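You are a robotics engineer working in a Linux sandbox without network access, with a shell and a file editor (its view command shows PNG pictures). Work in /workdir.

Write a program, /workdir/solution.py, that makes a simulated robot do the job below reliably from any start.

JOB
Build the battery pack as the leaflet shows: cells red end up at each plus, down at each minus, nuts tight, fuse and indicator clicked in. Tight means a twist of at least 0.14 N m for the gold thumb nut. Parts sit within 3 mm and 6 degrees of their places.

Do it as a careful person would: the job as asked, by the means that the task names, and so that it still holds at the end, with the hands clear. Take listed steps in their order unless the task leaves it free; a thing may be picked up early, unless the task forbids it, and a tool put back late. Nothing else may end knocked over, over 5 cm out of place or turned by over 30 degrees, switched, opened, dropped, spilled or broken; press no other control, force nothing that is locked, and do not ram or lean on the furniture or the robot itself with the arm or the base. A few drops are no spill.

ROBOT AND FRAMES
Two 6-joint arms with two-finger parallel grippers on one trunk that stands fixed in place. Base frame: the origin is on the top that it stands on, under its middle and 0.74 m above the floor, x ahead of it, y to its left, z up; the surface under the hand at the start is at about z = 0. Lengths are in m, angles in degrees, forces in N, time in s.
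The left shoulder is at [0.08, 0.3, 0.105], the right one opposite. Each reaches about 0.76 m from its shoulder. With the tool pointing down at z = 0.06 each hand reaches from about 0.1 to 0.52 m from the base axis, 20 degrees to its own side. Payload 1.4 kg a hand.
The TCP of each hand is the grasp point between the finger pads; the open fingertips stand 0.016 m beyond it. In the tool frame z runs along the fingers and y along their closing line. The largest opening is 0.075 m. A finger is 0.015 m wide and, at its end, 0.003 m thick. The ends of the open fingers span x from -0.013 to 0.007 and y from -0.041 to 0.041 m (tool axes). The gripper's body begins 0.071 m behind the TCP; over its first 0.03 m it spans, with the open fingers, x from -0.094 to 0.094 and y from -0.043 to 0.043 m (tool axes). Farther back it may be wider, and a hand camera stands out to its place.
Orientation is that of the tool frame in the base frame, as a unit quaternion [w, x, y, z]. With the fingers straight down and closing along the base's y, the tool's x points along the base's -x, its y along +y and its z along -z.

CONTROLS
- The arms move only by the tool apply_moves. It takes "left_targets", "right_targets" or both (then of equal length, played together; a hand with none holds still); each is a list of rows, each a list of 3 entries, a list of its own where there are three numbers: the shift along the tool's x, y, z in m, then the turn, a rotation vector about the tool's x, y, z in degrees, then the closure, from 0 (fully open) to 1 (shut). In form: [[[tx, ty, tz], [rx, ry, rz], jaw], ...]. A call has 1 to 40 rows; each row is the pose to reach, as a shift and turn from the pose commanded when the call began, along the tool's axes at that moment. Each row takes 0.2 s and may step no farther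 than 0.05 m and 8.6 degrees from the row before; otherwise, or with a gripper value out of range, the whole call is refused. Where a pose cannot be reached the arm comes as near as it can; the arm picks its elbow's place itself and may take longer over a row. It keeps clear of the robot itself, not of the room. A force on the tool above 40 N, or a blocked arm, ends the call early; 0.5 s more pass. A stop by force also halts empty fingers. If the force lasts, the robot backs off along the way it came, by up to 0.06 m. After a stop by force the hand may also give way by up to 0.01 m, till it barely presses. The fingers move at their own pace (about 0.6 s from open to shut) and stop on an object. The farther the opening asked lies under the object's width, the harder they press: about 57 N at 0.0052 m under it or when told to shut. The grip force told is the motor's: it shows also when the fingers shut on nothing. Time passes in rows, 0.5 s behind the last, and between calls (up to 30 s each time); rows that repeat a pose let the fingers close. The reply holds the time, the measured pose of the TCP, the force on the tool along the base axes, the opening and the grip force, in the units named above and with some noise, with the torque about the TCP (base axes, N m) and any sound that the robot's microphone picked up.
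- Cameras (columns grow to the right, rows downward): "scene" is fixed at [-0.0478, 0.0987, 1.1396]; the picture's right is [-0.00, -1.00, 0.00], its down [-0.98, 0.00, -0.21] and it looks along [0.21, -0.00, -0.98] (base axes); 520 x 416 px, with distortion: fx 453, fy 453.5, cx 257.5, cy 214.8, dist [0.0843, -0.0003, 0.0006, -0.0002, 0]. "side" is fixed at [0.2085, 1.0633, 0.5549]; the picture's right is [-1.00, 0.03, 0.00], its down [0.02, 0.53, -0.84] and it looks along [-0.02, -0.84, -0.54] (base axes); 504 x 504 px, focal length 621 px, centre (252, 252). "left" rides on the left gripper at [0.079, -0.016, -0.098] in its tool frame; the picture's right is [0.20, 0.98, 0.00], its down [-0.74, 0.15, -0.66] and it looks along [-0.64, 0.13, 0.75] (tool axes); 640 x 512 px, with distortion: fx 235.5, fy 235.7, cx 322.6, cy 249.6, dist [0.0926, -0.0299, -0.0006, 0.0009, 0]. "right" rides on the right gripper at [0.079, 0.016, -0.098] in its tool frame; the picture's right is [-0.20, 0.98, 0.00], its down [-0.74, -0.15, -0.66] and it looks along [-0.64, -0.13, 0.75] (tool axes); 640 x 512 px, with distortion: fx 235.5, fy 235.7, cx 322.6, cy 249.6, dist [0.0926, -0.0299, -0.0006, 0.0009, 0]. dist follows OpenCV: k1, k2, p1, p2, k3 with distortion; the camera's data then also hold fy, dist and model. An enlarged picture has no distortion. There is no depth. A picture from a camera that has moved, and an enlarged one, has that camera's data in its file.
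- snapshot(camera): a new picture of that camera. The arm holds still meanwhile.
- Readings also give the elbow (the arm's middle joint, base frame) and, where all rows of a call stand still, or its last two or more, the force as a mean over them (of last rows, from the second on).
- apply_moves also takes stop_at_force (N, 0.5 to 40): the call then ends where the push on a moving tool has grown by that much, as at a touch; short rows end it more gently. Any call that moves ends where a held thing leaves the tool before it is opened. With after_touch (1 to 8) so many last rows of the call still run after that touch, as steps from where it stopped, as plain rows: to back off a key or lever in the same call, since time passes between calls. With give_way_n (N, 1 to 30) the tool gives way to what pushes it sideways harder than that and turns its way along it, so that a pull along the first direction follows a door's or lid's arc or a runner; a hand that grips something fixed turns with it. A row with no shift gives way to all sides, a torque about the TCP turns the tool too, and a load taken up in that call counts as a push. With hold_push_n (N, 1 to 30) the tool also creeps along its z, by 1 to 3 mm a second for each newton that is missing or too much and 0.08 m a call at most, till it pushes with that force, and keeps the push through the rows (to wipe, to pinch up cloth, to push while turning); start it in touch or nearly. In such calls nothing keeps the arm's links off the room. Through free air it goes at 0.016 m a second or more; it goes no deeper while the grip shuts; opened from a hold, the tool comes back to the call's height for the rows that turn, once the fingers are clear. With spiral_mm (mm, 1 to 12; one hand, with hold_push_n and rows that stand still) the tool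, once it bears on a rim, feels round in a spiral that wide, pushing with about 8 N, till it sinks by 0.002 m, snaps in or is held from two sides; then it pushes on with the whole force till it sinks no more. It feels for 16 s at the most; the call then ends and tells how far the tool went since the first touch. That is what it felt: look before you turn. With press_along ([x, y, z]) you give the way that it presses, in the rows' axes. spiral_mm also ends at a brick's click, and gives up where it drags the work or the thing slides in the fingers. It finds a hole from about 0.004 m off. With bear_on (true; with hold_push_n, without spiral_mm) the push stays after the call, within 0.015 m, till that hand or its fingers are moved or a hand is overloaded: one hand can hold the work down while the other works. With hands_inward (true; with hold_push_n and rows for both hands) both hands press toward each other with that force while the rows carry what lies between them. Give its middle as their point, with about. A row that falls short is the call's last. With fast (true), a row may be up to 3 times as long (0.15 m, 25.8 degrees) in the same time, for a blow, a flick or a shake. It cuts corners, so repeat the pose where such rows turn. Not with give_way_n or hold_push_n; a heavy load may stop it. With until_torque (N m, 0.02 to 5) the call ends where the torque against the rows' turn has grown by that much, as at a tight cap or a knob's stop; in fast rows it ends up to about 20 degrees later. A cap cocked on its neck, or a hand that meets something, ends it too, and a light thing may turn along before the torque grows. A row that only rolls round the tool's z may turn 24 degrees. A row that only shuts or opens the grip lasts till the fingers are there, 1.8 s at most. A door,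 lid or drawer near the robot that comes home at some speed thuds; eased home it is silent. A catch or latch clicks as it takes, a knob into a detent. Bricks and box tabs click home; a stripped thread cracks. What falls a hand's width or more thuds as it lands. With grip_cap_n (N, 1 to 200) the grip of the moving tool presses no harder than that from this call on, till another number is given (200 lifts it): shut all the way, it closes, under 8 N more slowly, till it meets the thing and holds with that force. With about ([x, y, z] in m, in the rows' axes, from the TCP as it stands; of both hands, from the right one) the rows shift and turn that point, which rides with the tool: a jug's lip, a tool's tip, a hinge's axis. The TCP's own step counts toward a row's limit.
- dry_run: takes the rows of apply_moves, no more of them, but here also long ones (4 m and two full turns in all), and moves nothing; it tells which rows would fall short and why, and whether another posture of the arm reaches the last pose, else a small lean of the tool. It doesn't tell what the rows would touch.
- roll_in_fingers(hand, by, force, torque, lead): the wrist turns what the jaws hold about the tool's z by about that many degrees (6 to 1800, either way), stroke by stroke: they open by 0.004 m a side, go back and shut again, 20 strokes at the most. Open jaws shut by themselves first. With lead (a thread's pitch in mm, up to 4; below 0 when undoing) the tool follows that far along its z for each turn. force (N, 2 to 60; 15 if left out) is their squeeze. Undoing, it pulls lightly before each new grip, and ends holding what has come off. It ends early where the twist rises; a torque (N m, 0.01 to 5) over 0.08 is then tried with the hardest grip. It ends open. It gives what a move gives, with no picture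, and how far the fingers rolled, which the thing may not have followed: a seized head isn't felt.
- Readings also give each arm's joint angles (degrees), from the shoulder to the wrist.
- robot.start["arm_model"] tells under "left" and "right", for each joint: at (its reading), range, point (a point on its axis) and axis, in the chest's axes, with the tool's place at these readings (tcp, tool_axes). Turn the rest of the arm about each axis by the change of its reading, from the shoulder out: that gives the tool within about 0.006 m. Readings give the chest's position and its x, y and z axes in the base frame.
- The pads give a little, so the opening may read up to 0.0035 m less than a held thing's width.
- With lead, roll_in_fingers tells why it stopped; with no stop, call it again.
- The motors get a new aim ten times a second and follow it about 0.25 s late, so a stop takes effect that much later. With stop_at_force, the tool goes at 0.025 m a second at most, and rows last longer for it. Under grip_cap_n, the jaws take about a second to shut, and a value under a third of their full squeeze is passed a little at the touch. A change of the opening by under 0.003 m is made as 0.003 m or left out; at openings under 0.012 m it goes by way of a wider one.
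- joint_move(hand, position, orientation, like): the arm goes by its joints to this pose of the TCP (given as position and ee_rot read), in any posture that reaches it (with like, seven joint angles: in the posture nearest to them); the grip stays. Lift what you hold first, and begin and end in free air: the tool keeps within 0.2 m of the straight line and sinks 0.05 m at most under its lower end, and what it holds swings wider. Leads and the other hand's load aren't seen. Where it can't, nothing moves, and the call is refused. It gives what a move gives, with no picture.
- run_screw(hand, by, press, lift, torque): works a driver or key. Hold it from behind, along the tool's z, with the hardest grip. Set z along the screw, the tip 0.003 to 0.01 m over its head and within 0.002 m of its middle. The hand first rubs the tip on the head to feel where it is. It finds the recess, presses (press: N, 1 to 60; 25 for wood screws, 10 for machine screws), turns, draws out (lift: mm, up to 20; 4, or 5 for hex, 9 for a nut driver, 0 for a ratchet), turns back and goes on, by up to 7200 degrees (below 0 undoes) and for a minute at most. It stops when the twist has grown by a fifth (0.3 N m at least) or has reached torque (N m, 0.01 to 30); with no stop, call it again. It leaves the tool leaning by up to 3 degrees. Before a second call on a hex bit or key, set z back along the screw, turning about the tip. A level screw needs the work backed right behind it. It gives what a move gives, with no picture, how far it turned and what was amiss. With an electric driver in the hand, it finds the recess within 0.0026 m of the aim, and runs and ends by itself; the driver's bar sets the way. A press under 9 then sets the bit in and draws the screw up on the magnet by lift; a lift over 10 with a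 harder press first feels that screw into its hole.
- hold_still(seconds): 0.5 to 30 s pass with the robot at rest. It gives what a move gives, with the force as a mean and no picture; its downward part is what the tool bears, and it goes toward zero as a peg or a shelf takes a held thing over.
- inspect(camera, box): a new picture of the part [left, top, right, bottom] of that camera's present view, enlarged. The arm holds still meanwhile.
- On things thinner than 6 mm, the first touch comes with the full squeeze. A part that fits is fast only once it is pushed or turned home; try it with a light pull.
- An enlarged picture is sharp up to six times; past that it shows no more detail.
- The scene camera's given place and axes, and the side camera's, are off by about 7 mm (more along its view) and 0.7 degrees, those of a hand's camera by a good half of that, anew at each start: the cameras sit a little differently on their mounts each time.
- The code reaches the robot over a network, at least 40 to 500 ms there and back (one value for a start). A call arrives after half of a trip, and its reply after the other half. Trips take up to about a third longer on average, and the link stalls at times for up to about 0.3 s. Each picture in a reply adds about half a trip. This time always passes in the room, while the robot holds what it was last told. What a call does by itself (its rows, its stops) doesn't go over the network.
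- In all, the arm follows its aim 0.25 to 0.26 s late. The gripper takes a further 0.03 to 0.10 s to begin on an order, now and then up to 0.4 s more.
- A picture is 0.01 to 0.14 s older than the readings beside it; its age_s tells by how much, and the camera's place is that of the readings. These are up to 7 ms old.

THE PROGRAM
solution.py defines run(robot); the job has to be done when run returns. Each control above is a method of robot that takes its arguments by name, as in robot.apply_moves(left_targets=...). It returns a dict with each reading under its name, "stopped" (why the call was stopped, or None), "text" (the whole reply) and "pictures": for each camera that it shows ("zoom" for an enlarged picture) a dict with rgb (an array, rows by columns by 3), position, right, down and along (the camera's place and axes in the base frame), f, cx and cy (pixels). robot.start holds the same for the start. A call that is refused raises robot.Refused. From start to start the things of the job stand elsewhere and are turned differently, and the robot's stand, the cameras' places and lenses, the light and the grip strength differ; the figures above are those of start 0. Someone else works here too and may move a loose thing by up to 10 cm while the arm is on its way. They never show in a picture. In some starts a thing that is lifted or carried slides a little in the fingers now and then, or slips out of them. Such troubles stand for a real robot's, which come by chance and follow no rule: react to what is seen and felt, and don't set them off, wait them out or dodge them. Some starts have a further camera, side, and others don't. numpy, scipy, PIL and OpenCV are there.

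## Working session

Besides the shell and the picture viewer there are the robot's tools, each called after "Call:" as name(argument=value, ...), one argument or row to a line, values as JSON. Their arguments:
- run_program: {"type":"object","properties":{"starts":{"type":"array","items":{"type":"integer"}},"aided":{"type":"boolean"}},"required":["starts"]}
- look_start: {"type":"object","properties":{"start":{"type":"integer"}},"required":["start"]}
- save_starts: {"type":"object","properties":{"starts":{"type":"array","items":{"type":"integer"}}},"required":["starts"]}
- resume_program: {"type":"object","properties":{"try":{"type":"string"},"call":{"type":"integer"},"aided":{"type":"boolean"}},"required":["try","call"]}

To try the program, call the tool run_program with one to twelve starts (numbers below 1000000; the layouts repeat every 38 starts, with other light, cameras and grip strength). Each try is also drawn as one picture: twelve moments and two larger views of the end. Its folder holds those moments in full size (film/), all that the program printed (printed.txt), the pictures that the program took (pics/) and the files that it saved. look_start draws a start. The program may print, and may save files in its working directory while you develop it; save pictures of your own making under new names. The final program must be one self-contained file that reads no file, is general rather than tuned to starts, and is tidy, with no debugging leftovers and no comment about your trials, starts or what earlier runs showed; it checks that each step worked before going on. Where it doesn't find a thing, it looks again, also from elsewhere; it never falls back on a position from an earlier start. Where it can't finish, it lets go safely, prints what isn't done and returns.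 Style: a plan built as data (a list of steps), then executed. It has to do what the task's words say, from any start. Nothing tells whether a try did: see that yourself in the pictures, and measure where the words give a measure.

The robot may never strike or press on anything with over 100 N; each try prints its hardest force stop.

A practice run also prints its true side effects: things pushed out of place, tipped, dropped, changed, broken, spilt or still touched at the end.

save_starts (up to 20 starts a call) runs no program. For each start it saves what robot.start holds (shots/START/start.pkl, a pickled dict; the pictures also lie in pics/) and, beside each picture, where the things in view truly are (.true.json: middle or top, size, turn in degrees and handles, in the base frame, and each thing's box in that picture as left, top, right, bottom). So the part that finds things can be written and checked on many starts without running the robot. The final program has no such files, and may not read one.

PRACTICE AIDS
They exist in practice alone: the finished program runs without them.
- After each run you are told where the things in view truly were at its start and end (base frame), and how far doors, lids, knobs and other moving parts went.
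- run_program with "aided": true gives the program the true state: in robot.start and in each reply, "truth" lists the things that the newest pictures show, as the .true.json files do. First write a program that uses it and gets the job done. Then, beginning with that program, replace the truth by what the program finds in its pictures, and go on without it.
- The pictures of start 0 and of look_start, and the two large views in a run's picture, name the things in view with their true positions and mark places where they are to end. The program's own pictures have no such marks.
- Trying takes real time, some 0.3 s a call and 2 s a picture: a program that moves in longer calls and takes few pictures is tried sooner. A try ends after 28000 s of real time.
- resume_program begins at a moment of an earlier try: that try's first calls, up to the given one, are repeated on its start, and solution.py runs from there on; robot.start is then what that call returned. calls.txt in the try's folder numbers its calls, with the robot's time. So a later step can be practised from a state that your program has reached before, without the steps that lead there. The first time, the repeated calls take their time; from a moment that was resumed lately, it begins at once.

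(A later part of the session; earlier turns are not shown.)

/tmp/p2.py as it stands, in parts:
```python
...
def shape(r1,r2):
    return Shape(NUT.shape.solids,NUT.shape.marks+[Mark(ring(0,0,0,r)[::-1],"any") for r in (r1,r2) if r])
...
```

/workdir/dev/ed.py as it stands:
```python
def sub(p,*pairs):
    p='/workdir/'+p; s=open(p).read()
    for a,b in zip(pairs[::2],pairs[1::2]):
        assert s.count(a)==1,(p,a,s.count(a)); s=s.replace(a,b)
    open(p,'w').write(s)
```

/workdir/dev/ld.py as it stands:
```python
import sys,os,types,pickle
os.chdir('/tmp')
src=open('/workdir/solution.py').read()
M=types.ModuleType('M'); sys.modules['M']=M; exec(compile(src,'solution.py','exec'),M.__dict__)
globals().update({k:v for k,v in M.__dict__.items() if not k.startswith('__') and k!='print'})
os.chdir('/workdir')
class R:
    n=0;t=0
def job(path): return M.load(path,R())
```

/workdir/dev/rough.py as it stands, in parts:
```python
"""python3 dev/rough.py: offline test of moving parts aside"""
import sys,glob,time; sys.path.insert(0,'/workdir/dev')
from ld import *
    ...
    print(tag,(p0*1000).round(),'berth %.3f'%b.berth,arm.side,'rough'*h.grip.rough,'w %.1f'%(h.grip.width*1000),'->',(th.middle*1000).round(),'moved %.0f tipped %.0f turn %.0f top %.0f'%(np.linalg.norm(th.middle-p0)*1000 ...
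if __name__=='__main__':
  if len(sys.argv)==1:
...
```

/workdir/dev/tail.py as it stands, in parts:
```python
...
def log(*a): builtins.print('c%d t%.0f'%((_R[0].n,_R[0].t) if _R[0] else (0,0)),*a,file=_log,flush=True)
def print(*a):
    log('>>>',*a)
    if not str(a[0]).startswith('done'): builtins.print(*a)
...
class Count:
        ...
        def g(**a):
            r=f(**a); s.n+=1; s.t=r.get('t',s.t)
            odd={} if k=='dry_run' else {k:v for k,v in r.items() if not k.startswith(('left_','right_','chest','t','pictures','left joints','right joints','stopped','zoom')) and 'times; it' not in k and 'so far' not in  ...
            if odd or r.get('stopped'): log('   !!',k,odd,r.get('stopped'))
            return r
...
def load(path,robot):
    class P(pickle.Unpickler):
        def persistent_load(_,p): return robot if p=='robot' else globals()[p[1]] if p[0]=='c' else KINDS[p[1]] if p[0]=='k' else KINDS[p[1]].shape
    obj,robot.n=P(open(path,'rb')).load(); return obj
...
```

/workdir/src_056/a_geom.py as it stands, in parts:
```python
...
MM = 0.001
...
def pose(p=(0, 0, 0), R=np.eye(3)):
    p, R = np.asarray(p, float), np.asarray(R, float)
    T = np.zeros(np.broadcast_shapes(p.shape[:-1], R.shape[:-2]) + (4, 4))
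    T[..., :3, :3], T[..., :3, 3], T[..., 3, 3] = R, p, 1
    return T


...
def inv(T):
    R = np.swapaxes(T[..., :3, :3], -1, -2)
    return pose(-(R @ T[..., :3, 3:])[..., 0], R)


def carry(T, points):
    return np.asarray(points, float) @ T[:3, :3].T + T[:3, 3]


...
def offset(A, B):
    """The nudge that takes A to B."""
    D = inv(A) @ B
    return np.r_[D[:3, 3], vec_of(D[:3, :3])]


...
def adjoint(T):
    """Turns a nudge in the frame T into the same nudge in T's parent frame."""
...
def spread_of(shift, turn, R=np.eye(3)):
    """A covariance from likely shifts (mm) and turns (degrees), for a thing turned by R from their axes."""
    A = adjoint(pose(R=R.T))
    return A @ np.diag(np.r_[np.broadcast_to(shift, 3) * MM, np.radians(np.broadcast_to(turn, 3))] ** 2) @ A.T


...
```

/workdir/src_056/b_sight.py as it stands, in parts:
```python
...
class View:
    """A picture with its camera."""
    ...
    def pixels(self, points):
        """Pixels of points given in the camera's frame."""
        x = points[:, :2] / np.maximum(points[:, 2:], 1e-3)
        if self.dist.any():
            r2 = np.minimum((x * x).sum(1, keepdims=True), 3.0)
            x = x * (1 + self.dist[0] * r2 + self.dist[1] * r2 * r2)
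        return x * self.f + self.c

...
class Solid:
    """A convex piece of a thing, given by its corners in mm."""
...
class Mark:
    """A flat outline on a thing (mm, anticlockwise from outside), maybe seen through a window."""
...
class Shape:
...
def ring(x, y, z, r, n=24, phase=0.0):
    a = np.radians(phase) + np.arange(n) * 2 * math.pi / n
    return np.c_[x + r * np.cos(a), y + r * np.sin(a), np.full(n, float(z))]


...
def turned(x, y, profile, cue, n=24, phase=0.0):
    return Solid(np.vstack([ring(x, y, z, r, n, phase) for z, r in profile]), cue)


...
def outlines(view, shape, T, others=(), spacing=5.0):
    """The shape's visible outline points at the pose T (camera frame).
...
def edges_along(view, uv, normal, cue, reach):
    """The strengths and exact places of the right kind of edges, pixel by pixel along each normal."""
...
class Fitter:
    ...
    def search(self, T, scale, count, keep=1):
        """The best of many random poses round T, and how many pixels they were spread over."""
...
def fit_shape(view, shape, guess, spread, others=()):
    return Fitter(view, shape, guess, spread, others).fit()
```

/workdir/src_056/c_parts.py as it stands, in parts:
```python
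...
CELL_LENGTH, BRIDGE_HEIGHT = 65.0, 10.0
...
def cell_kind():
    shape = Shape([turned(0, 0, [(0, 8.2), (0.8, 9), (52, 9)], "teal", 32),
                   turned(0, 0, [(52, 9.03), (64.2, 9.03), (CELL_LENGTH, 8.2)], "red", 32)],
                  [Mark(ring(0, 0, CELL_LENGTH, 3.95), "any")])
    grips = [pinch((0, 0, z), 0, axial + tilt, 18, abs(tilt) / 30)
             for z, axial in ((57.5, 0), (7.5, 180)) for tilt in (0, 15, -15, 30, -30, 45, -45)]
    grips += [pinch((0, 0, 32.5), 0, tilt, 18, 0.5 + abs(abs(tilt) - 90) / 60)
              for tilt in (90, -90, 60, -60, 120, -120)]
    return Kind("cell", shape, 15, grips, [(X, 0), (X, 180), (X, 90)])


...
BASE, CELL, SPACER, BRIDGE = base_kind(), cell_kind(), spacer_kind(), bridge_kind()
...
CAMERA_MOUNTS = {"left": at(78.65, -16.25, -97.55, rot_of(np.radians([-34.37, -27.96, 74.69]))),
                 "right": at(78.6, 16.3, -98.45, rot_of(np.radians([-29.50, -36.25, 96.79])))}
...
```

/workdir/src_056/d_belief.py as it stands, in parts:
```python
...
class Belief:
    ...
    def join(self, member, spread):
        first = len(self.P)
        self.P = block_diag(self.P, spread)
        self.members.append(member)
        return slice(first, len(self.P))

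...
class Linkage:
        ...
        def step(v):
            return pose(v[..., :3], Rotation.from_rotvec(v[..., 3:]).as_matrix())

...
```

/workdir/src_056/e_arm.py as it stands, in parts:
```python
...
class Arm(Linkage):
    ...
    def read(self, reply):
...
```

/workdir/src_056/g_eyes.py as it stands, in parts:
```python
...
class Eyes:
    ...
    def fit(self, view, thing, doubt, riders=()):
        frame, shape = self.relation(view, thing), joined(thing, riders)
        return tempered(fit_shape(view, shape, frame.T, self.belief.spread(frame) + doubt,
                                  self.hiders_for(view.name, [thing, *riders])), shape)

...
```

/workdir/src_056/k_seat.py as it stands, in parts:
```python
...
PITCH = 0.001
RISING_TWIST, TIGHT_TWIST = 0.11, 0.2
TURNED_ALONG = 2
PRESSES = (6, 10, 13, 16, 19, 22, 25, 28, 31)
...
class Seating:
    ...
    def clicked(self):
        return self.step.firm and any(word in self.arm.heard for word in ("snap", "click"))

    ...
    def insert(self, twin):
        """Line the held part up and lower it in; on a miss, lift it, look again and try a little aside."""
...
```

```bash
cd /workdir && export OMP_NUM_THREADS=1; cat > dev/mfit.py <<'E'
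import sys,glob,os; sys.path.insert(0,'/workdir/dev')
from ld import *
def loadm(f):
    d,name,T,S,hid,score=pickle.load(open(f,'rb'))
    v=View.__new__(View); v.__dict__.update(d); v.rgb=cv2.imdecode(d['rgb'],1); v.smooth=cv2.GaussianBlur(v.rgb.astype(np.float32),(0,0),SM)
    others=[(Shape([Solid(c/MM,'none') for c in cs]),t,g) for cs,t,g in hid]
    return v,name,T,S,others,score
def draw(v,shape,T,others,im=None,good=(0,255,0)):
    if im is None: im=np.ascontiguousarray(v.rgb[:,:,::-1])
    p,n,c=outlines(v,shape,T,others)
    if len(p):
        uv=v.pixels(carry(T,p)); s,pl=edges_along(v,uv,n,c,4); w=(s*np.exp(-.5*(pl/2)**2)).max(1)
        for (a,b),x in zip(uv,w): cv2.circle(im,(int(a*8),int(b*8)),12,good if x>.3 else (255,0,255),-1,cv2.LINE_AA,3)
    return im
SM=1.0
if __name__=='__main__':
    ims=[]
    for a in sys.argv[1:]:
        s,c=a.split(':'); f='/workdir/runs/%s/m%04d_cel.pkl'%(s,int(c))
        if not os.path.exists(f): print('no',f); continue
        v,name,T,S,o,score=loadm(f); fit=fit_shape(v,CELL.shape,T,S,o); print(a,'%.2f now %.2f/%d'%(score,fit.score,fit.count),np.sqrt(np.diag(S))*([1000]*3+[57]*3))
        im=draw(v,CELL.shape,T,o); u=v.pixels(carry(T,CELL.shape.middle)[None])[0].astype(int)
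        im=cv2.copyMakeBorder(im,200,200,200,200,0)[u[1]+200-170:u[1]+200+170,u[0]+200-130:u[0]+200+130]; ims.append(im)
    while len(ims)%6: ims.append(ims[0]*0)
    cv2.imwrite('/workdir/view/m.png',np.vstack([np.hstack(ims[i:i+6]) for i in range(0,len(ims),6)]))
E
grep -n 'smooth' src/*.py | head -5; python3 dev/mfit.py 056_start133:434 056_start133:558 056_start120:187 056_start120:222 056_start124:327 056_start128:301 056_start136:199 056_start136:275 056_start138:244 056_start138:303 056_start147:247 056_start147:305 056_start122:226 055_start66:245 055_start66:298 055_start72:199 055_start72:299 055_start74:206
```

```text
src/b_sight.py:36:        self.smooth = cv2.GaussianBlur(self.rgb.astype(np.float32), (0, 0), 0.8)
src/b_sight.py:69:        part.smooth, part.c = self.smooth[top:bottom, left:right], self.c - [left, top]
src/b_sight.py:278:    colour = sample(view.smooth, uv[:, None] + normal[:, None] * np.arange(-reach - 4, reach + 5)[None, :, None])
src/b_sight.py:324:        small = cv2.resize(view.smooth, None, fx=1 / shrink, fy=1 / shrink, interpolation=cv2.INTER_AREA)
src/i_find.py:30:    table = np.median(view.smooth[row, column], 0) if len(row) else view.smooth.mean((0, 1))
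056_start133:434 0.55 now 0.52/64 [0.79 0.77 3.05 2.02 2.03 0.13]
056_start133:558 0.56 now 0.94/82 [0.74 0.72 1.65 1.11 1.1  0.11]
056_start120:187 0.50 now 0.48/45 [1.22 0.76 1.24 1.34 1.84 1.42]
056_start120:222 0.31 now 0.32/42 [3.81 2.3  1.45 3.39 5.67 2.64]
056_start124:327 0.56 now 0.55/26 [1.35 0.46 1.28 1.01 2.03 1.41]
no /workdir/runs/056_start128/m0301_cel.pkl
056_start136:199 0.54 now 0.52/34 [0.81 1.2  1.25 1.83 1.35 1.42]
no /workdir/runs/056_start136/m0275_cel.pkl
no /workdir/runs/056_start138/m0244_cel.pkl
no /workdir/runs/056_start138/m0303_cel.pkl
056_start147:247 0.52 now 0.53/36 [1.04 1.   1.25 1.6  1.62 1.41]
no /workdir/runs/056_start147/m0305_cel.pkl
056_start122:226 0.55 now 0.54/40 [0.59 1.32 1.25 1.99 1.12 1.4 ]
no /workdir/runs/055_start66/m0245_cel.pkl
no /workdir/runs/055_start66/m0298_cel.pkl
no /workdir/runs/055_start72/m0199_cel.pkl
no /workdir/runs/055_start72/m0299_cel.pkl
055_start74:206 0.51 now 0.53/36 [1.34 0.45 1.26 1.01 2.02 1.41]
```

View /workdir/view/m.png

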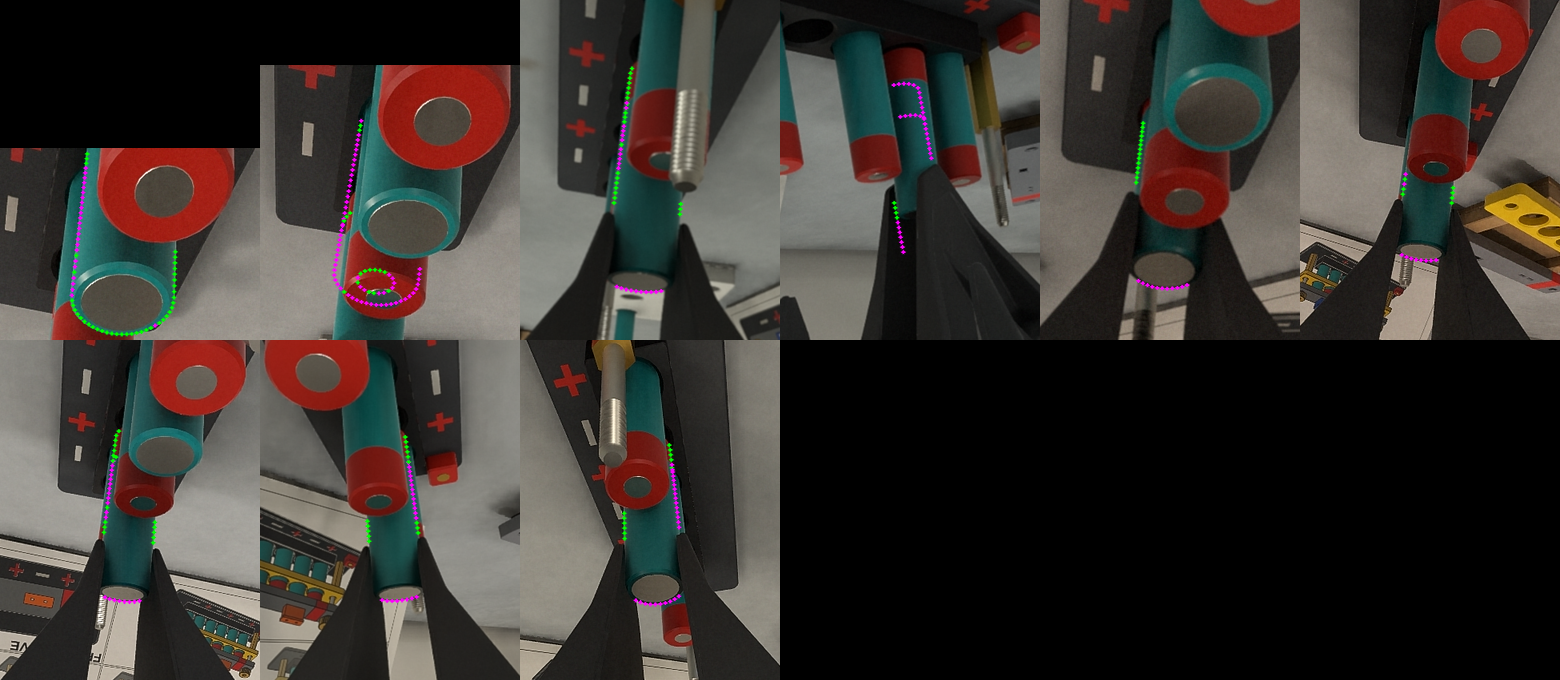

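```bash
cd /workdir && export OMP_NUM_THREADS=1; cat > /tmp/disc.py <<'E'
import sys; sys.path.insert(0,'/workdir/dev')
import mfit; from mfit import *
mfit.SM=0.8
cases='056_start133:434 056_start120:187 056_start124:327 056_start136:199 056_start147:247 056_start122:226 055_start74:206'.split()
data=[loadm('/workdir/runs/%s/m%04d_cel.pkl'%(a.split(':')[0],int(a.split(':')[1]))) for a in cases]
def shape(r,z,z0=0):
    return Shape([turned(0, 0, [(z0, 8.2), (z0+0.8, 9), (52, 9)], "teal", 32),turned(0, 0, [(52, 9.03), (64.2, 9.03), (CELL_LENGTH, 8.2)], "red", 32)],[Mark(ring(0, 0, CELL_LENGTH, 3.95), "any"),Mark(ring(0,0,z,r)[::-1],'any')])
for r in (6.8,7.0,7.2,7.4,7.6):
  for z,z0 in ((0,0),(-.3,0),(0,.3),(0,.6)):
    fs=[fit_shape(v,shape(r,z,z0),T,S,o) for v,n,T,S,o,s in data]
    print(r,z,z0,' '.join('%.2f/%d'%(f.score,f.count) for f in fs),'mean %.3f'%np.mean([f.score for f in fs]),'dz',np.array([offset(d[2],f.T)[2]*1000 for d,f in zip(data,fs)]).round(1))
E
python3 /tmp/disc.py
```

```text
6.8 0 0 0.75/105 0.73/44 0.78/53 0.68/49 0.61/51 0.58/52 0.71/57 mean 0.690 dz [-0.4 -0.1 -0.2  0.1 -0.   0.1 -0.5]
6.8 -0.3 0 0.77/107 0.65/67 0.75/54 0.68/49 0.61/51 0.58/51 0.67/57 mean 0.672 dz [-0.4  0.2 -0.6  0.3  0.3  0.3 -0.2]
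6.8 0 0.3 0.77/106 0.74/44 0.77/53 0.68/50 0.62/51 0.58/52 0.67/57 mean 0.691 dz [-0.7 -0.1 -0.7  0.   0.   0.1 -0.4]
6.8 0 0.6 0.76/106 0.72/45 0.77/53 0.67/49 0.64/53 0.58/51 0.69/57 mean 0.690 dz [-0.8 -0.1 -0.7  0.1 -0.   0.1 -0.4]
7.0 0 0 0.61/107 0.74/45 0.75/52 0.68/47 0.62/52 0.58/51 0.66/59 mean 0.665 dz [-1.1 -0.  -0.6  0.  -0.   0.1 -0.5]
7.0 -0.3 0 0.77/106 0.66/68 0.75/55 0.68/49 0.63/52 0.57/50 0.66/57 mean 0.673 dz [-0.4  0.2 -0.4  0.3  0.3  0.3 -0.1]
7.0 0 0.3 0.78/107 0.67/66 0.76/52 0.68/46 0.63/52 0.57/50 0.64/57 mean 0.676 dz [-0.6 -0.1 -0.6  0.  -0.   0.1 -0.3]
7.0 0 0.6 0.70/107 0.66/67 0.76/53 0.68/46 0.60/54 0.58/50 0.64/58 mean 0.659 dz [-0.8 -0.1 -0.   0.  -0.   0.1 -0.4]
7.2 0 0 0.78/108 0.74/47 0.75/53 0.68/49 0.63/52 0.60/52 0.65/58 mean 0.688 dz [-0.4  0.  -0.5  0.1  0.   0.1 -0.3]
7.2 -0.3 0 0.71/108 0.65/68 0.75/52 0.67/49 0.64/52 0.60/51 0.64/58 mean 0.665 dz [-0.2  0.2  0.3  0.4  0.3  0.3 -0. ]
7.2 0 0.3 0.71/108 0.75/45 0.75/53 0.69/52 0.63/52 0.59/51 0.64/57 mean 0.682 dz [-0.5  0.   0.1  0.1  0.   0.1 -0.3]
7.2 0 0.6 0.71/108 0.66/67 0.76/52 0.68/50 0.62/53 0.59/51 0.61/58 mean 0.663 dz [-0.8 -0.1 -0.5  0.1  0.   0.1 -0.3]
7.4 0 0 0.56/108 0.66/68 0.75/53 0.69/52 0.63/53 0.59/51 0.65/57 mean 0.646 dz [-0.8 -0.  -0.3  0.   0.   0.1 -0.2]
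7.4 -0.3 0 0.54/109 0.65/68 0.76/53 0.69/53 0.62/53 0.59/51 0.63/57 mean 0.639 dz [-0.5  0.2  0.5  0.1  0.3  0.3  0. ]
7.4 0 0.3 0.72/110 0.65/68 0.75/54 0.69/53 0.64/53 0.59/51 0.64/58 mean 0.669 dz [-0.7 -0.1 -0.3 -0.1  0.   0.1 -0.2]
7.4 0 0.6 0.72/109 0.67/67 0.74/54 0.68/52 0.62/54 0.59/51 0.63/58 mean 0.666 dz [-0.8 -0.  -0.3  0.   0.   0.1 -0.2]
7.6 0 0 0.52/109 0.66/67 0.75/53 0.68/50 0.63/53 0.60/52 0.62/57 mean 0.638 dz [-0.7 -0.  -0.2 -0.2  0.   0.1 -0. ]
7.6 -0.3 0 0.54/109 0.65/67 0.75/53 0.66/52 0.63/53 0.61/52 0.60/57 mean 0.632 dz [-0.3  0.3 -0.   0.1  0.3  0.4  0.1]
7.6 0 0.3 0.70/110 0.65/68 0.74/52 0.66/47 0.64/53 0.60/52 0.61/56 mean 0.656 dz [-0.6 -0.   0.4 -0.2  0.   0.1 -0.1]
7.6 0 0.6 0.53/110 0.65/68 0.76/51 0.67/53 0.62/54 0.60/52 0.62/57 mean 0.637 dz [-0.3  0.   0.4  0.1  0.   0.1 -0.1]
```

```bash
cd /workdir && export OMP_NUM_THREADS=1; cat > /tmp/disc2.py <<'E'
import sys; sys.path.insert(0,'/workdir/dev')
import mfit; from mfit import *
mfit.SM=0.8
new=Shape(CELL.shape.solids,CELL.shape.marks+[Mark(ring(0,0,0,7.0)[::-1],'any')])
n=0
for f in sorted(glob.glob('/workdir/runs/05[356]_*/m*_cel.pkl')):
    v,name,T,S,o,s=loadm(f)
    if v.name not in CAMERA_MOUNTS: continue
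    H=CAMERA_MOUNTS[v.name]@T
    axis=carry(H,np.c_[np.zeros((14,2)),np.linspace(0,.065,14)])
    if np.linalg.norm(axis-[0,0,.01],axis=1).min()>.006 or np.sqrt(S[2,2])>.0016: continue
    A=adjoint(inv(H)@pose((0,0,.008))); W=S+A@spread_of((4,.6,4),(2,10,2))@A.T
    out=[]
    for sh in (CELL.shape,new):
        a,b=fit_shape(v,sh,T,S,o),fit_shape(v,sh,T,W,o)
        d=lambda x:np.linalg.norm(carry(x.T,sh.corners)-carry(T,sh.corners),axis=1).max()*1000
        out.append('%.2f/%-3d d%.1f  wide %.2f/%-3d d%4.1f %s'%(a.score,a.count,d(a),b.score,b.count,d(b),'TAKEN' if b.score>max(a.score+.04,.6) and b.count>=25 and a.score<.8 else '     ')+('*' if b.score>max(a.score+max(.04,6/max(b.count,1)),.6) and b.count>=25 and a.score<.8 else ' '))
    print(f[14:].ljust(28),' || '.join(out),flush=True)
E
timeout 550 python3 /tmp/disc2.py | head -70
```

```text
053_start49/m0263_cel.pkl    0.51/46  d2.3  wide 0.70/46  d12.4 TAKEN* || 0.70/68  d1.6  wide 0.66/70  d 3.5       
053_start53/m0264_cel.pkl    0.56/62  d0.5  wide 0.62/51  d12.2 TAKEN  || 0.66/85  d1.0  wide 0.66/87  d 2.7       
053_start54/m0202_cel.pkl    0.58/36  d1.8  wide 0.72/38  d11.8 TAKEN  || 0.74/55  d1.6  wide 0.74/56  d 3.0       
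053_start59/m0187_cel.pkl    0.57/45  d1.3  wide 0.68/48  d10.8 TAKEN  || 0.73/67  d1.7  wide 0.69/68  d 3.0       
053_start64/m0223_cel.pkl    0.58/63  d0.3  wide 0.65/53  d12.3 TAKEN  || 0.67/87  d0.6  wide 0.66/86  d 1.9       
055_start74/m0206_cel.pkl    0.51/35  d2.0  wide 0.56/43  d14.2        || 0.66/59  d2.2  wide 0.69/58  d 4.4       
055_start81/m0230_cel.pkl    0.50/40  d2.6  wide 0.71/36  d10.9 TAKEN* || 0.68/51  d2.3  wide 0.63/54  d13.2       
056_start120/m0187_cel.pkl   0.50/45  d1.0  wide 0.68/25  d18.0 TAKEN  || 0.74/45  d2.2  wide 0.64/68  d 1.8       
056_start124/m0320_cel.pkl   0.59/27  d0.5  wide 0.76/25  d10.8 TAKEN  || 0.79/52  d2.2  wide 0.79/53  d 4.6       
056_start124/m0327_cel.pkl   0.56/26  d0.5  wide 0.78/27  d 9.2 TAKEN  || 0.75/52  d2.3  wide 0.76/53  d 4.0       
056_start133/m0371_cel.pkl   0.59/51  d1.8  wide 0.70/53  d12.3 TAKEN  || 0.73/72  d2.0  wide 0.58/79  d12.1       
056_start136/m0199_cel.pkl   0.54/34  d1.8  wide 0.66/39  d11.3 TAKEN  || 0.68/47  d1.9  wide 0.68/52  d 3.3       
056_start147/m0247_cel.pkl   0.52/37  d2.2  wide 0.67/40  d10.7 TAKEN  || 0.62/52  d1.0  wide 0.62/55  d 3.6       
```

```bash
cd /workdir && cat dev/fv.py; sed -n 10,75p src/b_sight.py; sed -n '/def close_up/,/def panorama/p' src/g_eyes.py; ls runs/056_start120/pics | sed -n 1,6p; ls runs/056_start120/pics | wc -l; grep -n -E '^c1(7|8)[0-9] ' runs/056_start120/log.txt | cut -c1-150
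```

```text
"""python3 dev/fv.py run state call kindindex side: rerun the finder on the picture behind f<call>.jpg"""
import sys,glob; sys.path.insert(0,'/workdir/dev')
from ld import *
import json
from PIL import Image
def picture(run,name):
    ref=cv2.imread(f'runs/{run}/{name}').astype(float)
    n=int(name[1:5])
    fs=[f for f in glob.glob(f'runs/{run}/pics/*.png') if n-5<=int(os.path.basename(f).split('_')[0])<n+400]
    f=min((np.abs(im-ref).mean(),f) for f in fs for im in [cv2.imread(f)] if im.shape==ref.shape)[1]
    p=json.load(open(f[:-3]+'json')); p['rgb']=np.array(Image.open(f).convert('RGB')); return View(p)
if __name__=='__main__':
    run,state,call,k,side=sys.argv[1:6]
    j=job(f'/workdir/runs/{run}/{state}.pkl'); kind,count,clues=INVENTORY[int(k)]
    v=picture(run,'f%04d.jpg'%int(call)); arm=j.bench.arms[side=='right']; arm.moved_to(arm.chain.solve(v.told@inv(CAMERA_MOUNTS[side])))
    v.name=side; v.pose=arm.camera.pose
    th=j.bench.all_of(kind)[0]; print(th.pose[:3,3]); j.bench.lose(th)
    v=j.finder.prepared(v); mid,a=v.spots[clues[0][0]]; pl=v.at_height(mid,clues[0][1][2]/1000)
    print(mid,pl,a*np.linalg.norm(pl-v.pose[:3,3],axis=1)**2*1e6)
    for t in j.bench.things: print(t.kind.name, v.covered([(t.shape,t.pose,0.001)])[mid[:,1].astype(int),mid[:,0].astype(int)])
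    print([s.merit for s in j.finder.sightings(v,kind,clues[0],1)]); print(arm.chain.limits,arm.chain.crook)
    h,s,val=tints(v); print(h[250,300],s[250,300],val[250,300])

# ------------------------------------------------------------------- sight

# What rises from outside an outline to inside it: weights for log red, green and blue, and its full value.
CUES = {"red": (1.3, -1.3, 0, 1.3), "teal": (-1.4, 1.4, 0, 1.1), "yellow": (0.6, 0.6, -1.2, 1.5),
        "gold": (0.2, 2.2, -2.4, 1.6), "orange": (1.1, 0, -1.1, 1.3), "blue": (-1.1, 0, 1.1, 0.9),
        "hole": (-0.6, -0.6, 1.2, 1.5), "glass": (1.1, 0, -1.1, 0.9), "dark": (-0.9, -0.9, -0.9, 99),
        "bright": (0.9, 0.9, 0.9, 99), "any": (0, 0, 0, 0), "none": (0, 0, 0, 0)}
GLARE = math.log(218 + 12)
EDGE_TRUST = 0.3
EDGE_SWELL = 0.6


class View:
    """A picture with its camera."""

    def __init__(self, picture):
        self.rgb = picture["rgb"]
        axes = np.array([picture["right"], picture["down"], picture["along"]], float).T
        u, _, vt = np.linalg.svd(axes)
        self.told = pose(picture["position"], u @ vt)
        self.pose = self.told
        self.f = np.array([picture["f"], picture.get("fy", picture["f"])], float)
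        self.c = np.array([picture["cx"], picture["cy"]], float)
        self.dist = np.array(picture.get("dist", np.zeros(5)), float)
        self.size = np.array(self.rgb.shape[1::-1])
        self.smooth = cv2.GaussianBlur(self.rgb.astype(np.float32), (0, 0), 0.8)

    def pixels(self, points):
        """Pixels of points given in the camera's frame."""
        x = points[:, :2] / np.maximum(points[:, 2:], 1e-3)
        if self.dist.any():
            r2 = np.minimum((x * x).sum(1, keepdims=True), 3.0)
            x = x * (1 + self.dist[0] * r2 + self.dist[1] * r2 * r2)
        return x * self.f + self.c

    def project(self, points):
        return self.pixels(carry(inv(self.pose), np.atleast_2d(points)))

    def rays(self, uv):
        """Directions in the base frame through pixels."""
        seen = (np.atleast_2d(np.asarray(uv, float)) - self.c) / self.f
        x = seen
        for _ in range(8 if self.dist.any() else 0):
            r2 = np.minimum((x * x).sum(1, keepdims=True), 3.0)
            x = seen / (1 + self.dist[0] * r2 + self.dist[1] * r2 * r2)
        return np.c_[x, np.ones(len(x))] @ self.pose[:3, :3].T

    def at_height(self, uv, z):
        d = self.rays(uv)
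        return self.pose[:3, 3] + d * ((z - self.pose[2, 3]) / np.minimum(d[:, 2:], -1e-3))

    def within(self, uv, margin=0):
        return ((uv >= margin) & (uv <= self.size - 1 - margin)).all(-1)

    def around(self, uv, reach):
        """The part of the view within so many pixels of a pixel."""
        (left, top), (right, bottom) = np.clip([uv - reach, uv + reach], 0, self.size).astype(int)
        part = copy.copy(self)
        part.smooth, part.c = self.smooth[top:bottom, left:right], self.c - [left, top]
        part.size = np.array([right - left, bottom - top])
        return part

    def covered(self, shapes):
        """The pixels that shapes cover; each comes with its pose and a margin."""
        mask = np.zeros(self.size[::-1], np.uint8)
    def close_up(self, name, points, margin=0.008):
        """A picture of the part of a camera's view that holds the points."""
        lens = self.lenses[name]
        local = carry(inv(self.cameras[name].pose), points)
        uv = np.clip(lens.pixels(local), 0, lens.size - 1)
        per_metre = lens.f[0] / max(np.median(local[:, 2]), 0.05)
        share = ((np.ptp(uv, axis=0) + 2 * margin * per_metre) / lens.size).max()
        size = lens.size * max(share, per_metre / FINEST, 1 / 6)
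        if share > 0.9:
            return self.picture(name)
        corner = np.clip((uv.min(0) + uv.max(0) - size) / 2, 0, lens.size - 1 - size)
        return self.picture(name, [int(v) for v in np.r_[corner, corner + size]])

    def arm_hiders(self, arms, seer=None):
        found = []
        for arm in arms:
            hand = hand_shape(arm.side, arm.opening)
            if arm.side == seer:
                found.append((Shape(hand.solids[:8]), arm.pose, 0.0015))
            else:
                found += [(hand, arm.pose, 0.0015), (arm.limbs(), pose(), 0.0)]
        return found

    def hiders(self, things, arms, seer=None):
        """What may stand between a camera and things: shapes with their poses and margins."""
        return [(other.shape, other.pose, 0.0012) for other in self.bench.things
                if other not in things and gap(other.pose, things[0].pose)[0] < 0.3] + self.arm_hiders(arms, seer)

    def hiders_for(self, name, things):
        back = inv(self.cameras[name].pose)
        return [(shape, back @ T, grow) for shape, T, grow in self.hiders(things, self.bench.arms, name)]

    def relation(self, view, thing):
        return self.cameras[view.name].frame().inverse() @ thing.frame()

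    def fit(self, view, thing, doubt, riders=()):
        frame, shape = self.relation(view, thing), joined(thing, riders)
        return tempered(fit_shape(view, shape, frame.T, self.belief.spread(frame) + doubt,
                                  self.hiders_for(view.name, [thing, *riders])), shape)

    def learn(self, view, thing, fit):
        self.belief.learn(lambda: self.relation(view, thing), fit)
        view.pose = self.cameras[view.name].pose

    def measure(self, view, thing, doubts):
        """Find a thing in a picture; if it isn't where it was, allow in turn for the doubts about it."""
        best = None
        for k, doubt in enumerate(doubts):
            fit = self.fit(view, thing, doubt)
            if best is None or fit.score > best[0].score + 0.04:
                best = (fit, k)
            if fit.score > FINE_FIT:
                break
        fit, k = best
        if shows(fit, thing):
            for doubt in doubts if fit.score > FINE_FIT else doubts[:k + 1]:
                if self.belief.surprise(self.relation(view, thing), fit) > 4.5:
                    thing.loosen(doubt)
            self.learn(view, thing, fit)
        return fit

    def follow_pack(self, view, little, more):
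        """If the pack as a whole has gone by more than a little, learn roughly where to."""
        base, *riders = self.bench.pack()
        near = self.fit(view, base, little, riders)
        if near.score < FINE_FIT:
            far = self.fit(view, base, more, riders)
            if far.count >= 100 and far.score > max(near.score + 0.1, SURE_FIT):
                base.loosen(more)
                self.learn(view, base, Fit(far.T, far.information / 20, far.pull / 20))

    def check_fingers(self, arm):
        """Find where a hand's camera sits, from the fingers in its picture; True if they were seen well."""
        hand = hand_shape(arm.side, arm.opening)
        view = self.close_up(arm.side, carry(arm.pose, [[0, -0.055, -0.012], [0, 0.055, -0.012], [0, 0, 0.02]]))
        tips = Shape(hand.solids[:4] + [block(-20, 0, -70, -36, 90, 140, "none")])

        def relation():
            return arm.camera.frame().inverse() @ arm.frame()

        fit = fit_shape(view, tips, relation().T, self.belief.spread(relation()))
        if fit.score > SURE_FIT:
            self.belief.learn(relation, tempered(fit, Shape(hand.solids[:2])))
        return fit.score > SURE_FIT

    def vantage(self, arm, things, unlike=()):
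        """Readings from which an arm's camera sees things well, and from another side than the places unlike."""
        bench, lens, other = self.bench, self.lenses[arm.side], self.bench.other(arm)
        points = corners_of(things)
        middle = (points.min(0) + points.max(0)) / 2
        q = bench.rng.uniform([-100, -45, 50, 0, 45, -110], [100, 55, 140, 84, 135, 110], (40000, 6))
        tools = arm.posture(q)[1]
        cameras = tools @ arm.camera.T
        local = spread_over(inv(cameras), middle + np.ptp(points, axis=0) * BOX_CORNERS)
        uv = lens.pixels(local.reshape(-1, 3)).reshape(len(q), -1, 2)
        rays = cameras[:, :3, 3] - middle
        far = np.linalg.norm(rays, axis=1)
        merit = np.log(np.minimum(far, 0.2) / np.maximum(far, 0.2)) - np.abs(q - arm.q).max(1) / 400 - np.abs(rays[:, 2] / far - 0.65)
        for place in unlike:
            merit += np.log(np.minimum(np.linalg.norm(np.cross(rays, unit(place - middle)), axis=1) / far, 0.9))
        useful = ((local[..., 2].min(1) > 0.06) & lens.within(uv, 25).all(1) & (uv[..., 1].max(1) < ABOVE_FINGERS)
                  & (tools[:, 2, 3] > 0.11) & (arm.chain.room(q) > 4))
        order = np.flatnonzero(useful)[np.argsort(-merit[useful])][:240]
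        order = order[bench.own_room(arm, q[order], arm.opening) > 0.022] if len(order) else order
        best = (-np.inf, None)
        for k in order[:40]:
            if merit[k] < best[0]:
                break
            shares = []
            for thing in things:
                T = inv(cameras[k]) @ thing.pose
                hiders = [(shape, inv(cameras[k]) @ where, grow) for shape, where, grow in self.hiders([thing], [other])]
                seen, whole = (len(outlines(lens, thing.shape, T, before, 1.0)[0]) for before in (hiders, ()))
                shares.append(seen / max(whole, 1))
            best = max(best, (merit[k] + 1.5 * np.log(min(shares) + 1e-3), k), key=lambda option: option[0])
        if best[1] is None:
            raise Trouble(f"the {arm.side} hand's camera has no view of the {things[0].kind.name}")
        return q[best[1]]
000_left.json
000_left.png
000_right.json
000_right.png
000_scene.json
000_scene.png
868
98:c171 t249     look l cel 0.88/143 d0.9 a0.4
99:c171 t249   plan cell [290.87 113.8  135.35] L+142@10  1.1 2s
100:c178 t263     look l cel 0.79/143 d0.1 a0.3
101:c179 t263     look l cel 0.79/81 d0.0 a0.1; bas 0.95/384 d2.2 a0.6; cel 0.93/17 d0.0 a0.0
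102:c187 t275     look l cel 0.68/26 d16.4 a3.6; bas 0.96/387 d0.7 a0.2; cel 0.00/0 d0.0 a0.0
103:c187 t275     doubt 38.5 4.40 F [-0.9  1.1 -1.4]
```

```bash
cd /workdir && export OMP_NUM_THREADS=1; cat > /tmp/disc3.py <<'E'
import sys,re; sys.path.insert(0,'/workdir/dev')
import mfit; from mfit import *
from fv import picture
import json
from PIL import Image
mfit.SM=0.8
cases='053_start49:263 053_start53:264 053_start54:202 053_start59:187 055_start74:206 055_start81:230 056_start120:187 056_start124:327 056_start133:371 056_start136:199 056_start147:247'.split()
ims=[]
for a in cases:
    run,c=a.split(':'); c=int(c); v0,name,T,S,o,s=loadm('/workdir/runs/%s/m%04d_cel.pkl'%(run,c))
    n=[int(m.group(1)) for m in re.finditer(r'c(\d+) t\d+ +look \w cel [\d.]+/1\d\d d[\d.]+ a[\d.]+\n',open('runs/%s/log.txt'%run).read()) if int(m.group(1))<c][-1]
    ref=cv2.imread('runs/%s/v%04d.jpg'%(run,n)).astype(np.float32)
    fs=[f for f in glob.glob('runs/%s/pics/*.png'%run) if n-60<=int(os.path.basename(f).split('_')[0])<n+10]
    f=min((np.abs(im-ref).mean(),f) for f in fs for im in [cv2.imread(f)] if im.shape==ref.shape)[1]
    p=json.load(open(f[:-3]+'json')); p['rgb']=np.array(Image.open(f).convert('RGB')); v=View(p)
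    hand=[x for x in o if len(x[0].solids)==8]
    fit=fit_shape(v,CELL.shape,T,S,hand)
    # disc centre and radius from its edges, at that pose
    rows=[]
    th=np.radians(np.arange(0,360,6)); rr=np.arange(6.2,8.0,.05)
    pts=np.stack([np.outer(np.cos(th),rr),np.outer(np.sin(th),rr),np.zeros((len(th),len(rr)))],-1)*MM
    uv=v.pixels(carry(fit.T,pts.reshape(-1,3))).reshape(len(th),len(rr),2)
    out=[]
    for r,z in ((6.8,0),(7,0),(7.2,0),(7,-.3),(7,.3)):
        sh=Shape(CELL.shape.solids,CELL.shape.marks+[Mark(ring(0,0,z,r)[::-1],'any')]); g=fit_shape(v,sh,T,S,hand)
        d=(carry(g.T,[[0,0,0],[0,0,.065]])-carry(fit.T,[[0,0,0],[0,0,.065]]))*1000
        out.append('%.2f/%d %.1f %.1f'%(g.score,g.count,*np.linalg.norm(d,axis=1)))
    print(a,'%.2f/%d'%(fit.score,fit.count),' | '.join(out),flush=True)
    im=draw(v,Shape(CELL.shape.solids,[Mark(ring(0,0,0,7)[::-1],'any')]),fit.T,hand); u=v.pixels(carry(fit.T,[[0,0,0]]))[0].astype(int)
    ims.append(cv2.resize(cv2.copyMakeBorder(im,200,200,200,200,0)[u[1]+200-50:u[1]+200+50,u[0]+200-65:u[0]+200+65],None,fx=3,fy=3,interpolation=cv2.INTER_CUBIC))
ims.append(ims[0]*0)
cv2.imwrite('/workdir/view/m.png',np.vstack([np.hstack(ims[i:i+4]) for i in range(0,12,4)]))
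E
timeout 550 python3 /tmp/disc3.py
```

```text
053_start49:263 0.75/140 0.78/170 0.2 0.4 | 0.78/172 0.8 0.3 | 0.79/172 0.6 0.3 | 0.78/173 0.5 0.4 | 0.79/172 0.1 0.1
053_start53:264 0.45/145 0.45/172 0.2 0.2 | 0.44/174 0.2 0.4 | 0.45/176 0.2 0.5 | 0.45/173 2.8 3.1 | 0.44/173 0.1 0.2
053_start54:202 0.33/69 0.18/89 1.2 7.2 | 0.17/90 1.1 7.2 | 0.21/93 4.5 8.3 | 0.22/93 4.8 8.2 | 0.17/90 1.0 7.4
053_start59:187 0.17/126 0.22/151 0.5 1.3 | 0.21/152 0.4 1.1 | 0.22/153 0.4 1.0 | 0.22/152 0.6 1.8 | 0.21/152 0.2 0.5
055_start74:206 0.21/83 0.30/109 1.7 4.0 | 0.28/110 1.5 3.9 | 0.30/111 1.5 4.0 | 0.29/112 1.7 3.8 | 0.29/111 1.5 4.1
055_start81:230 0.76/141 0.78/172 0.5 0.9 | 0.78/173 0.6 0.9 | 0.78/173 0.9 1.0 | 0.77/173 1.1 1.6 | 0.79/173 0.2 0.4
056_start120:187 0.17/135 0.23/161 2.1 2.3 | 0.34/151 3.4 9.9 | 0.34/152 3.6 9.9 | 0.33/151 3.4 10.3 | 0.33/152 3.5 9.4
056_start124:327 0.81/132 0.84/171 0.7 0.9 | 0.85/171 1.0 1.3 | 0.84/170 0.7 0.3 | 0.83/169 1.0 0.6 | 0.85/171 0.6 0.8
056_start133:371 0.80/139 0.83/169 0.4 0.7 | 0.83/169 0.3 0.6 | 0.84/170 0.5 0.7 | 0.83/169 0.7 1.2 | 0.83/170 0.4 0.1
056_start136:199 0.35/110 0.26/152 2.5 7.9 | 0.26/151 2.5 8.1 | 0.33/141 1.1 2.0 | 0.25/152 2.8 8.4 | 0.25/152 2.3 8.2
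056_start147:247 0.79/139 0.82/172 0.7 0.2 | 0.83/173 0.7 0.2 | 0.83/173 0.4 0.1 | 0.82/173 0.4 0.6 | 0.83/173 1.2 0.8
```

View /workdir/view/m.png

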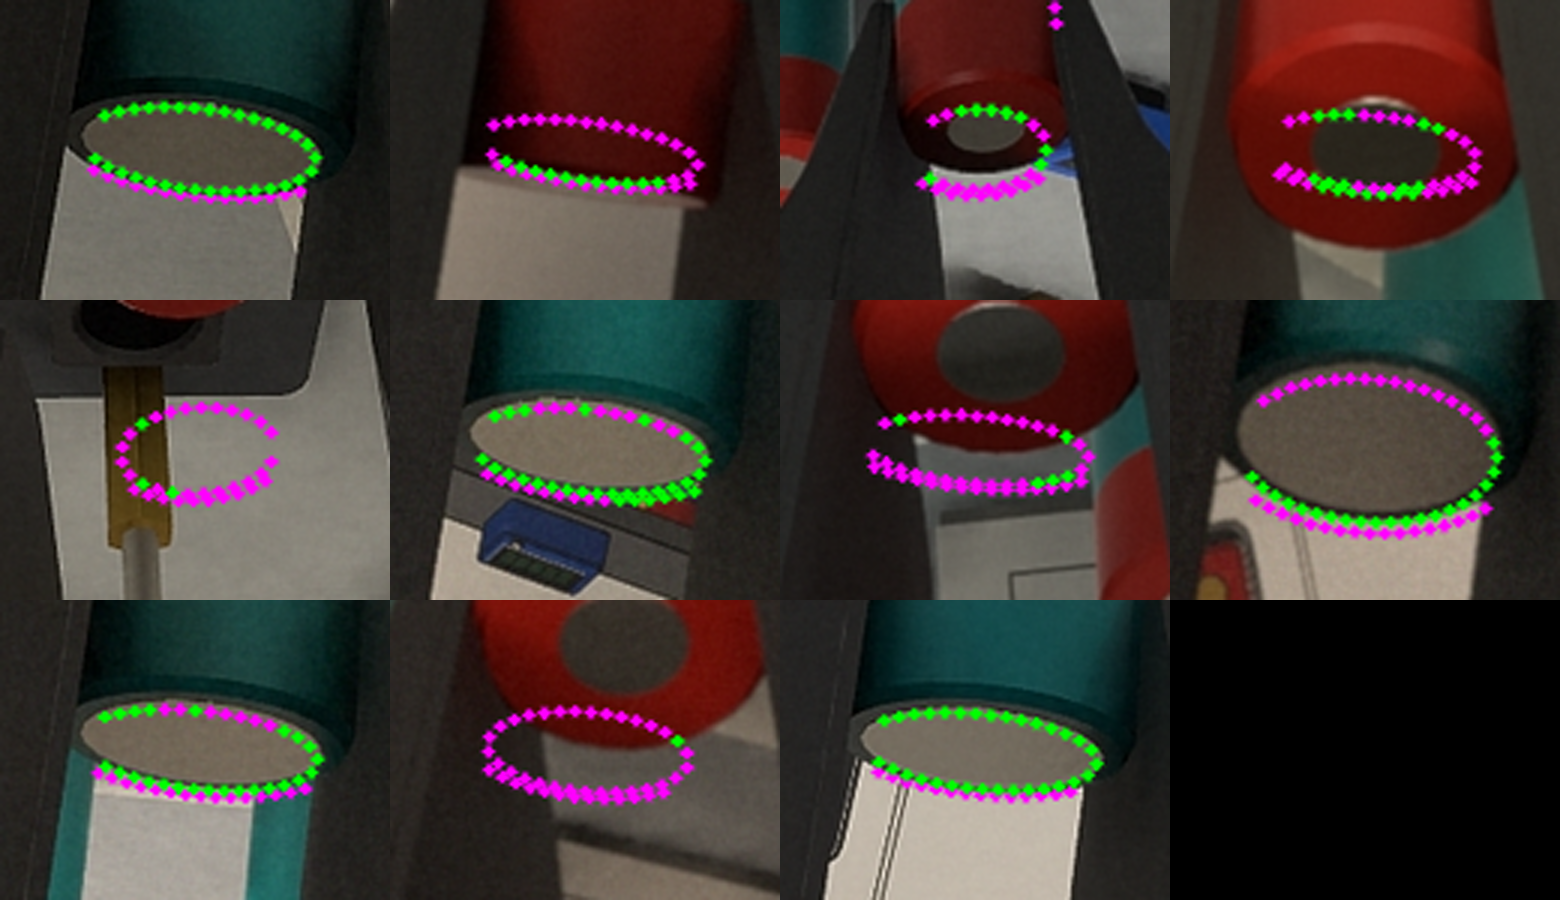

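```bash
cd /workdir && export OMP_NUM_THREADS=1; python3 - <<'E'
s=open('/tmp/disc3.py').read()
s=s.replace("cases='053_start49:263 053_start53:264 053_start54:202 053_start59:187 055_start74:206 055_start81:230 056_start120:187 056_start124:327 056_start133:371 056_start136:199 056_start147:247'","cases='053_start49:263 055_start81:230 056_start124:327 056_start133:371 056_start147:247'")
s=s.replace("for r,z in ((6.8,0),(7,0),(7.2,0),(7,-.3),(7,.3)):","for r,z,prof in ((7,0,[(0,8.2),(.8,9)]),(7,0,[(0,7),(.4,8.2),(1.2,9)]),(7.15,0,[(0,7.15),(.4,8.2),(1.2,9)]),(7.15,0,[(0,7.15),(.6,8.2),(1.4,9)]),(7.15,0,[(0,7.15),(.3,8),(1.3,9)]),(7.3,0,[(0,7.3),(.3,8),(1.3,9)])):")
s=s.replace("sh=Shape(CELL.shape.solids,CELL.shape.marks+[Mark(ring(0,0,z,r)[::-1],'any')]); g=","sh=Shape([turned(0,0,prof+[(52,9)],'teal',32),CELL.shape.solids[1]],CELL.shape.marks+[Mark(ring(0,0,z,r)[::-1],'any')]); h=fit_shape(v0,sh,g0.T if 0 else T,S,o); g=")
s=s.replace("*np.linalg.norm(d,axis=1)))","*np.linalg.norm(d,axis=1))+' h%.2f %.1f'%(h.score,np.linalg.norm(carry(h.T,[[0,0,.065]])-carry(g.T,[[0,0,.065]]))*1000))")
s=s[:s.index("    im=draw")]
open('/tmp/disc4.py','w').write(s)
E
timeout 550 python3 /tmp/disc4.py
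```

```text
053_start49:263 0.75/140 0.78/172 0.8 0.3 h0.70 1.3 | 0.79/172 0.8 0.3 h0.70 1.4 | 0.79/172 0.7 0.3 h0.71 1.2 | 0.79/172 0.7 0.3 h0.69 1.2 | 0.79/172 0.7 0.3 h0.72 1.2 | 0.80/173 0.5 0.3 h0.67 1.3
055_start81:230 0.76/141 0.78/173 0.6 0.9 h0.68 2.9 | 0.77/173 0.7 1.0 h0.67 2.9 | 0.77/173 0.9 1.0 h0.68 0.5 | 0.78/172 0.9 1.0 h0.67 0.6 | 0.78/172 0.9 1.1 h0.68 0.6 | 0.78/172 1.1 1.1 h0.70 0.6
056_start124:327 0.81/132 0.85/171 1.0 1.3 h0.75 3.1 | 0.85/170 0.9 1.3 h0.76 3.1 | 0.84/169 0.8 0.3 h0.75 1.2 | 0.84/170 0.9 0.3 h0.76 2.8 | 0.84/169 0.9 0.3 h0.76 2.8 | 0.84/171 0.5 0.4 h0.75 2.6
056_start133:371 0.80/139 0.83/169 0.3 0.6 h0.73 1.3 | 0.83/170 0.3 0.6 h0.71 1.3 | 0.83/171 0.3 0.6 h0.70 1.4 | 0.83/171 0.3 0.6 h0.72 1.4 | 0.83/171 0.3 0.6 h0.70 1.4 | 0.83/171 0.5 0.6 h0.69 1.4
056_start147:247 0.79/139 0.83/173 0.7 0.2 h0.62 1.0 | 0.83/172 0.7 0.2 h0.62 1.0 | 0.83/171 0.5 0.1 h0.63 0.8 | 0.83/171 0.5 0.1 h0.62 0.8 | 0.83/171 0.5 0.1 h0.62 0.8 | 0.83/171 0.3 0.1 h0.62 0.7
```

```bash
cd /workdir && export OMP_NUM_THREADS=1; python3 - <<'E'
import sys; sys.path.insert(0,'/workdir/dev')
from ed import sub
sub('src/c_parts.py','''[Mark(ring(0, 0, CELL_LENGTH, 3.95), "any")])''','''[Mark(ring(0, 0, CELL_LENGTH, 3.95), "any"), Mark(ring(0, 0, 0, 7.15)[::-1], "any")])''')
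sub('src/k_seat.py','RISING_TWIST, TIGHT_TWIST = 0.11, 0.2\n','RISING_TWIST, TIGHT_TWIST = 0.11, 0.22\n',
'''return self.step.firm and any(word in self.arm.heard for word in ("snap", "click"))''','''return self.step.firm and bool(re.search("snap|click", self.arm.heard)) and "pop" not in self.arm.heard''')
E
python3 dev/build.py dev; cat dev/lies.py; head -12 dev/survey2.py
```

```text
3101 lines
"""python3 dev/lies.py kind runglob...: rerun the finder on close-ups, merits by lie"""
import sys,glob,re; sys.path.insert(0,'/workdir/dev')
from fv import *
name=sys.argv[1]; kind,count,clues=[x for x in INVENTORY if x[0].name==name][0]
for g in sys.argv[2:]:
  for d in sorted(glob.glob('runs/'+g)):
    run=d.split('/')[1]; seen=0
    for m in re.finditer(r'c(\d+) t\d+   find %s \w+ (left|right) (.*)'%name,open(d+'/log.txt').read()):
        call,side=int(m[1]),m[2]; seen+=1
        st=[(int(re.search(r'_(\d+)\.pkl',f)[1]),f) for f in glob.glob(d+'/s*_*.pkl')]; st=[x for x in st if x[0]<call]
        if not st or seen>2 or not os.path.exists(d+'/f%04d.jpg'%call): continue
        j=job('/workdir/'+max(st)[1])
        for t in j.bench.things: t.__dict__.setdefault('faint',False); t.__dict__.setdefault('missed_at',None)
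        v=picture(run,'f%04d.jpg'%call); arm=j.bench.arms[side=='right']; arm.moved_to(arm.chain.solve(v.told@inv(CAMERA_MOUNTS[side])))
        v.name=side; v.pose=arm.camera.pose
        for th in j.bench.all_of(kind):
            if not th.step: j.bench.lose(th)
        v=j.finder.prepared(v); best={}
        for s in j.finder.sightings(v,kind,clues[0],1):
            k=round((v.pose@s.fit.T)[2,2]); best[k]=max(best.get(k,0),round(s.merit,2))
        print(run,call,sorted(best.items(),key=lambda x:-x[1]),'was',m[3][:4],flush=True)
import json,pickle,sys,numpy as np,cv2
W=400;H=260
sheet=np.full((H*8,W*5,3),255,np.uint8)
col={'pack base':(0,0,0),'lithium cell':(160,160,0),'spacer frame':(0,200,230),'contact bridge':(120,120,120),'gold thumb nut':(0,140,200),'plug-in fuse':(0,80,255),'charge indicator':(255,0,0)}
for s in range(40):
    d=pickle.load(open(f'shots/{s}/start.pkl','rb'))
    t=json.load(open(f'shots/{s}/pics/000_scene.true.json'))['things']
    ox,oy=(s%5)*W,(s//5)*H
    def P(x,y): return (int(ox+W/2-y*220),int(oy+H-60-x*220))
    cv2.rectangle(sheet,(ox,oy),(ox+W,oy+H),(200,200,200))
    cv2.putText(sheet,str(s)+(' side' if 'side' in d['pictures'] else ''),(ox+5,oy+20),0,0.6,(0,0,0),1)
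    for h in('left','right'):
```

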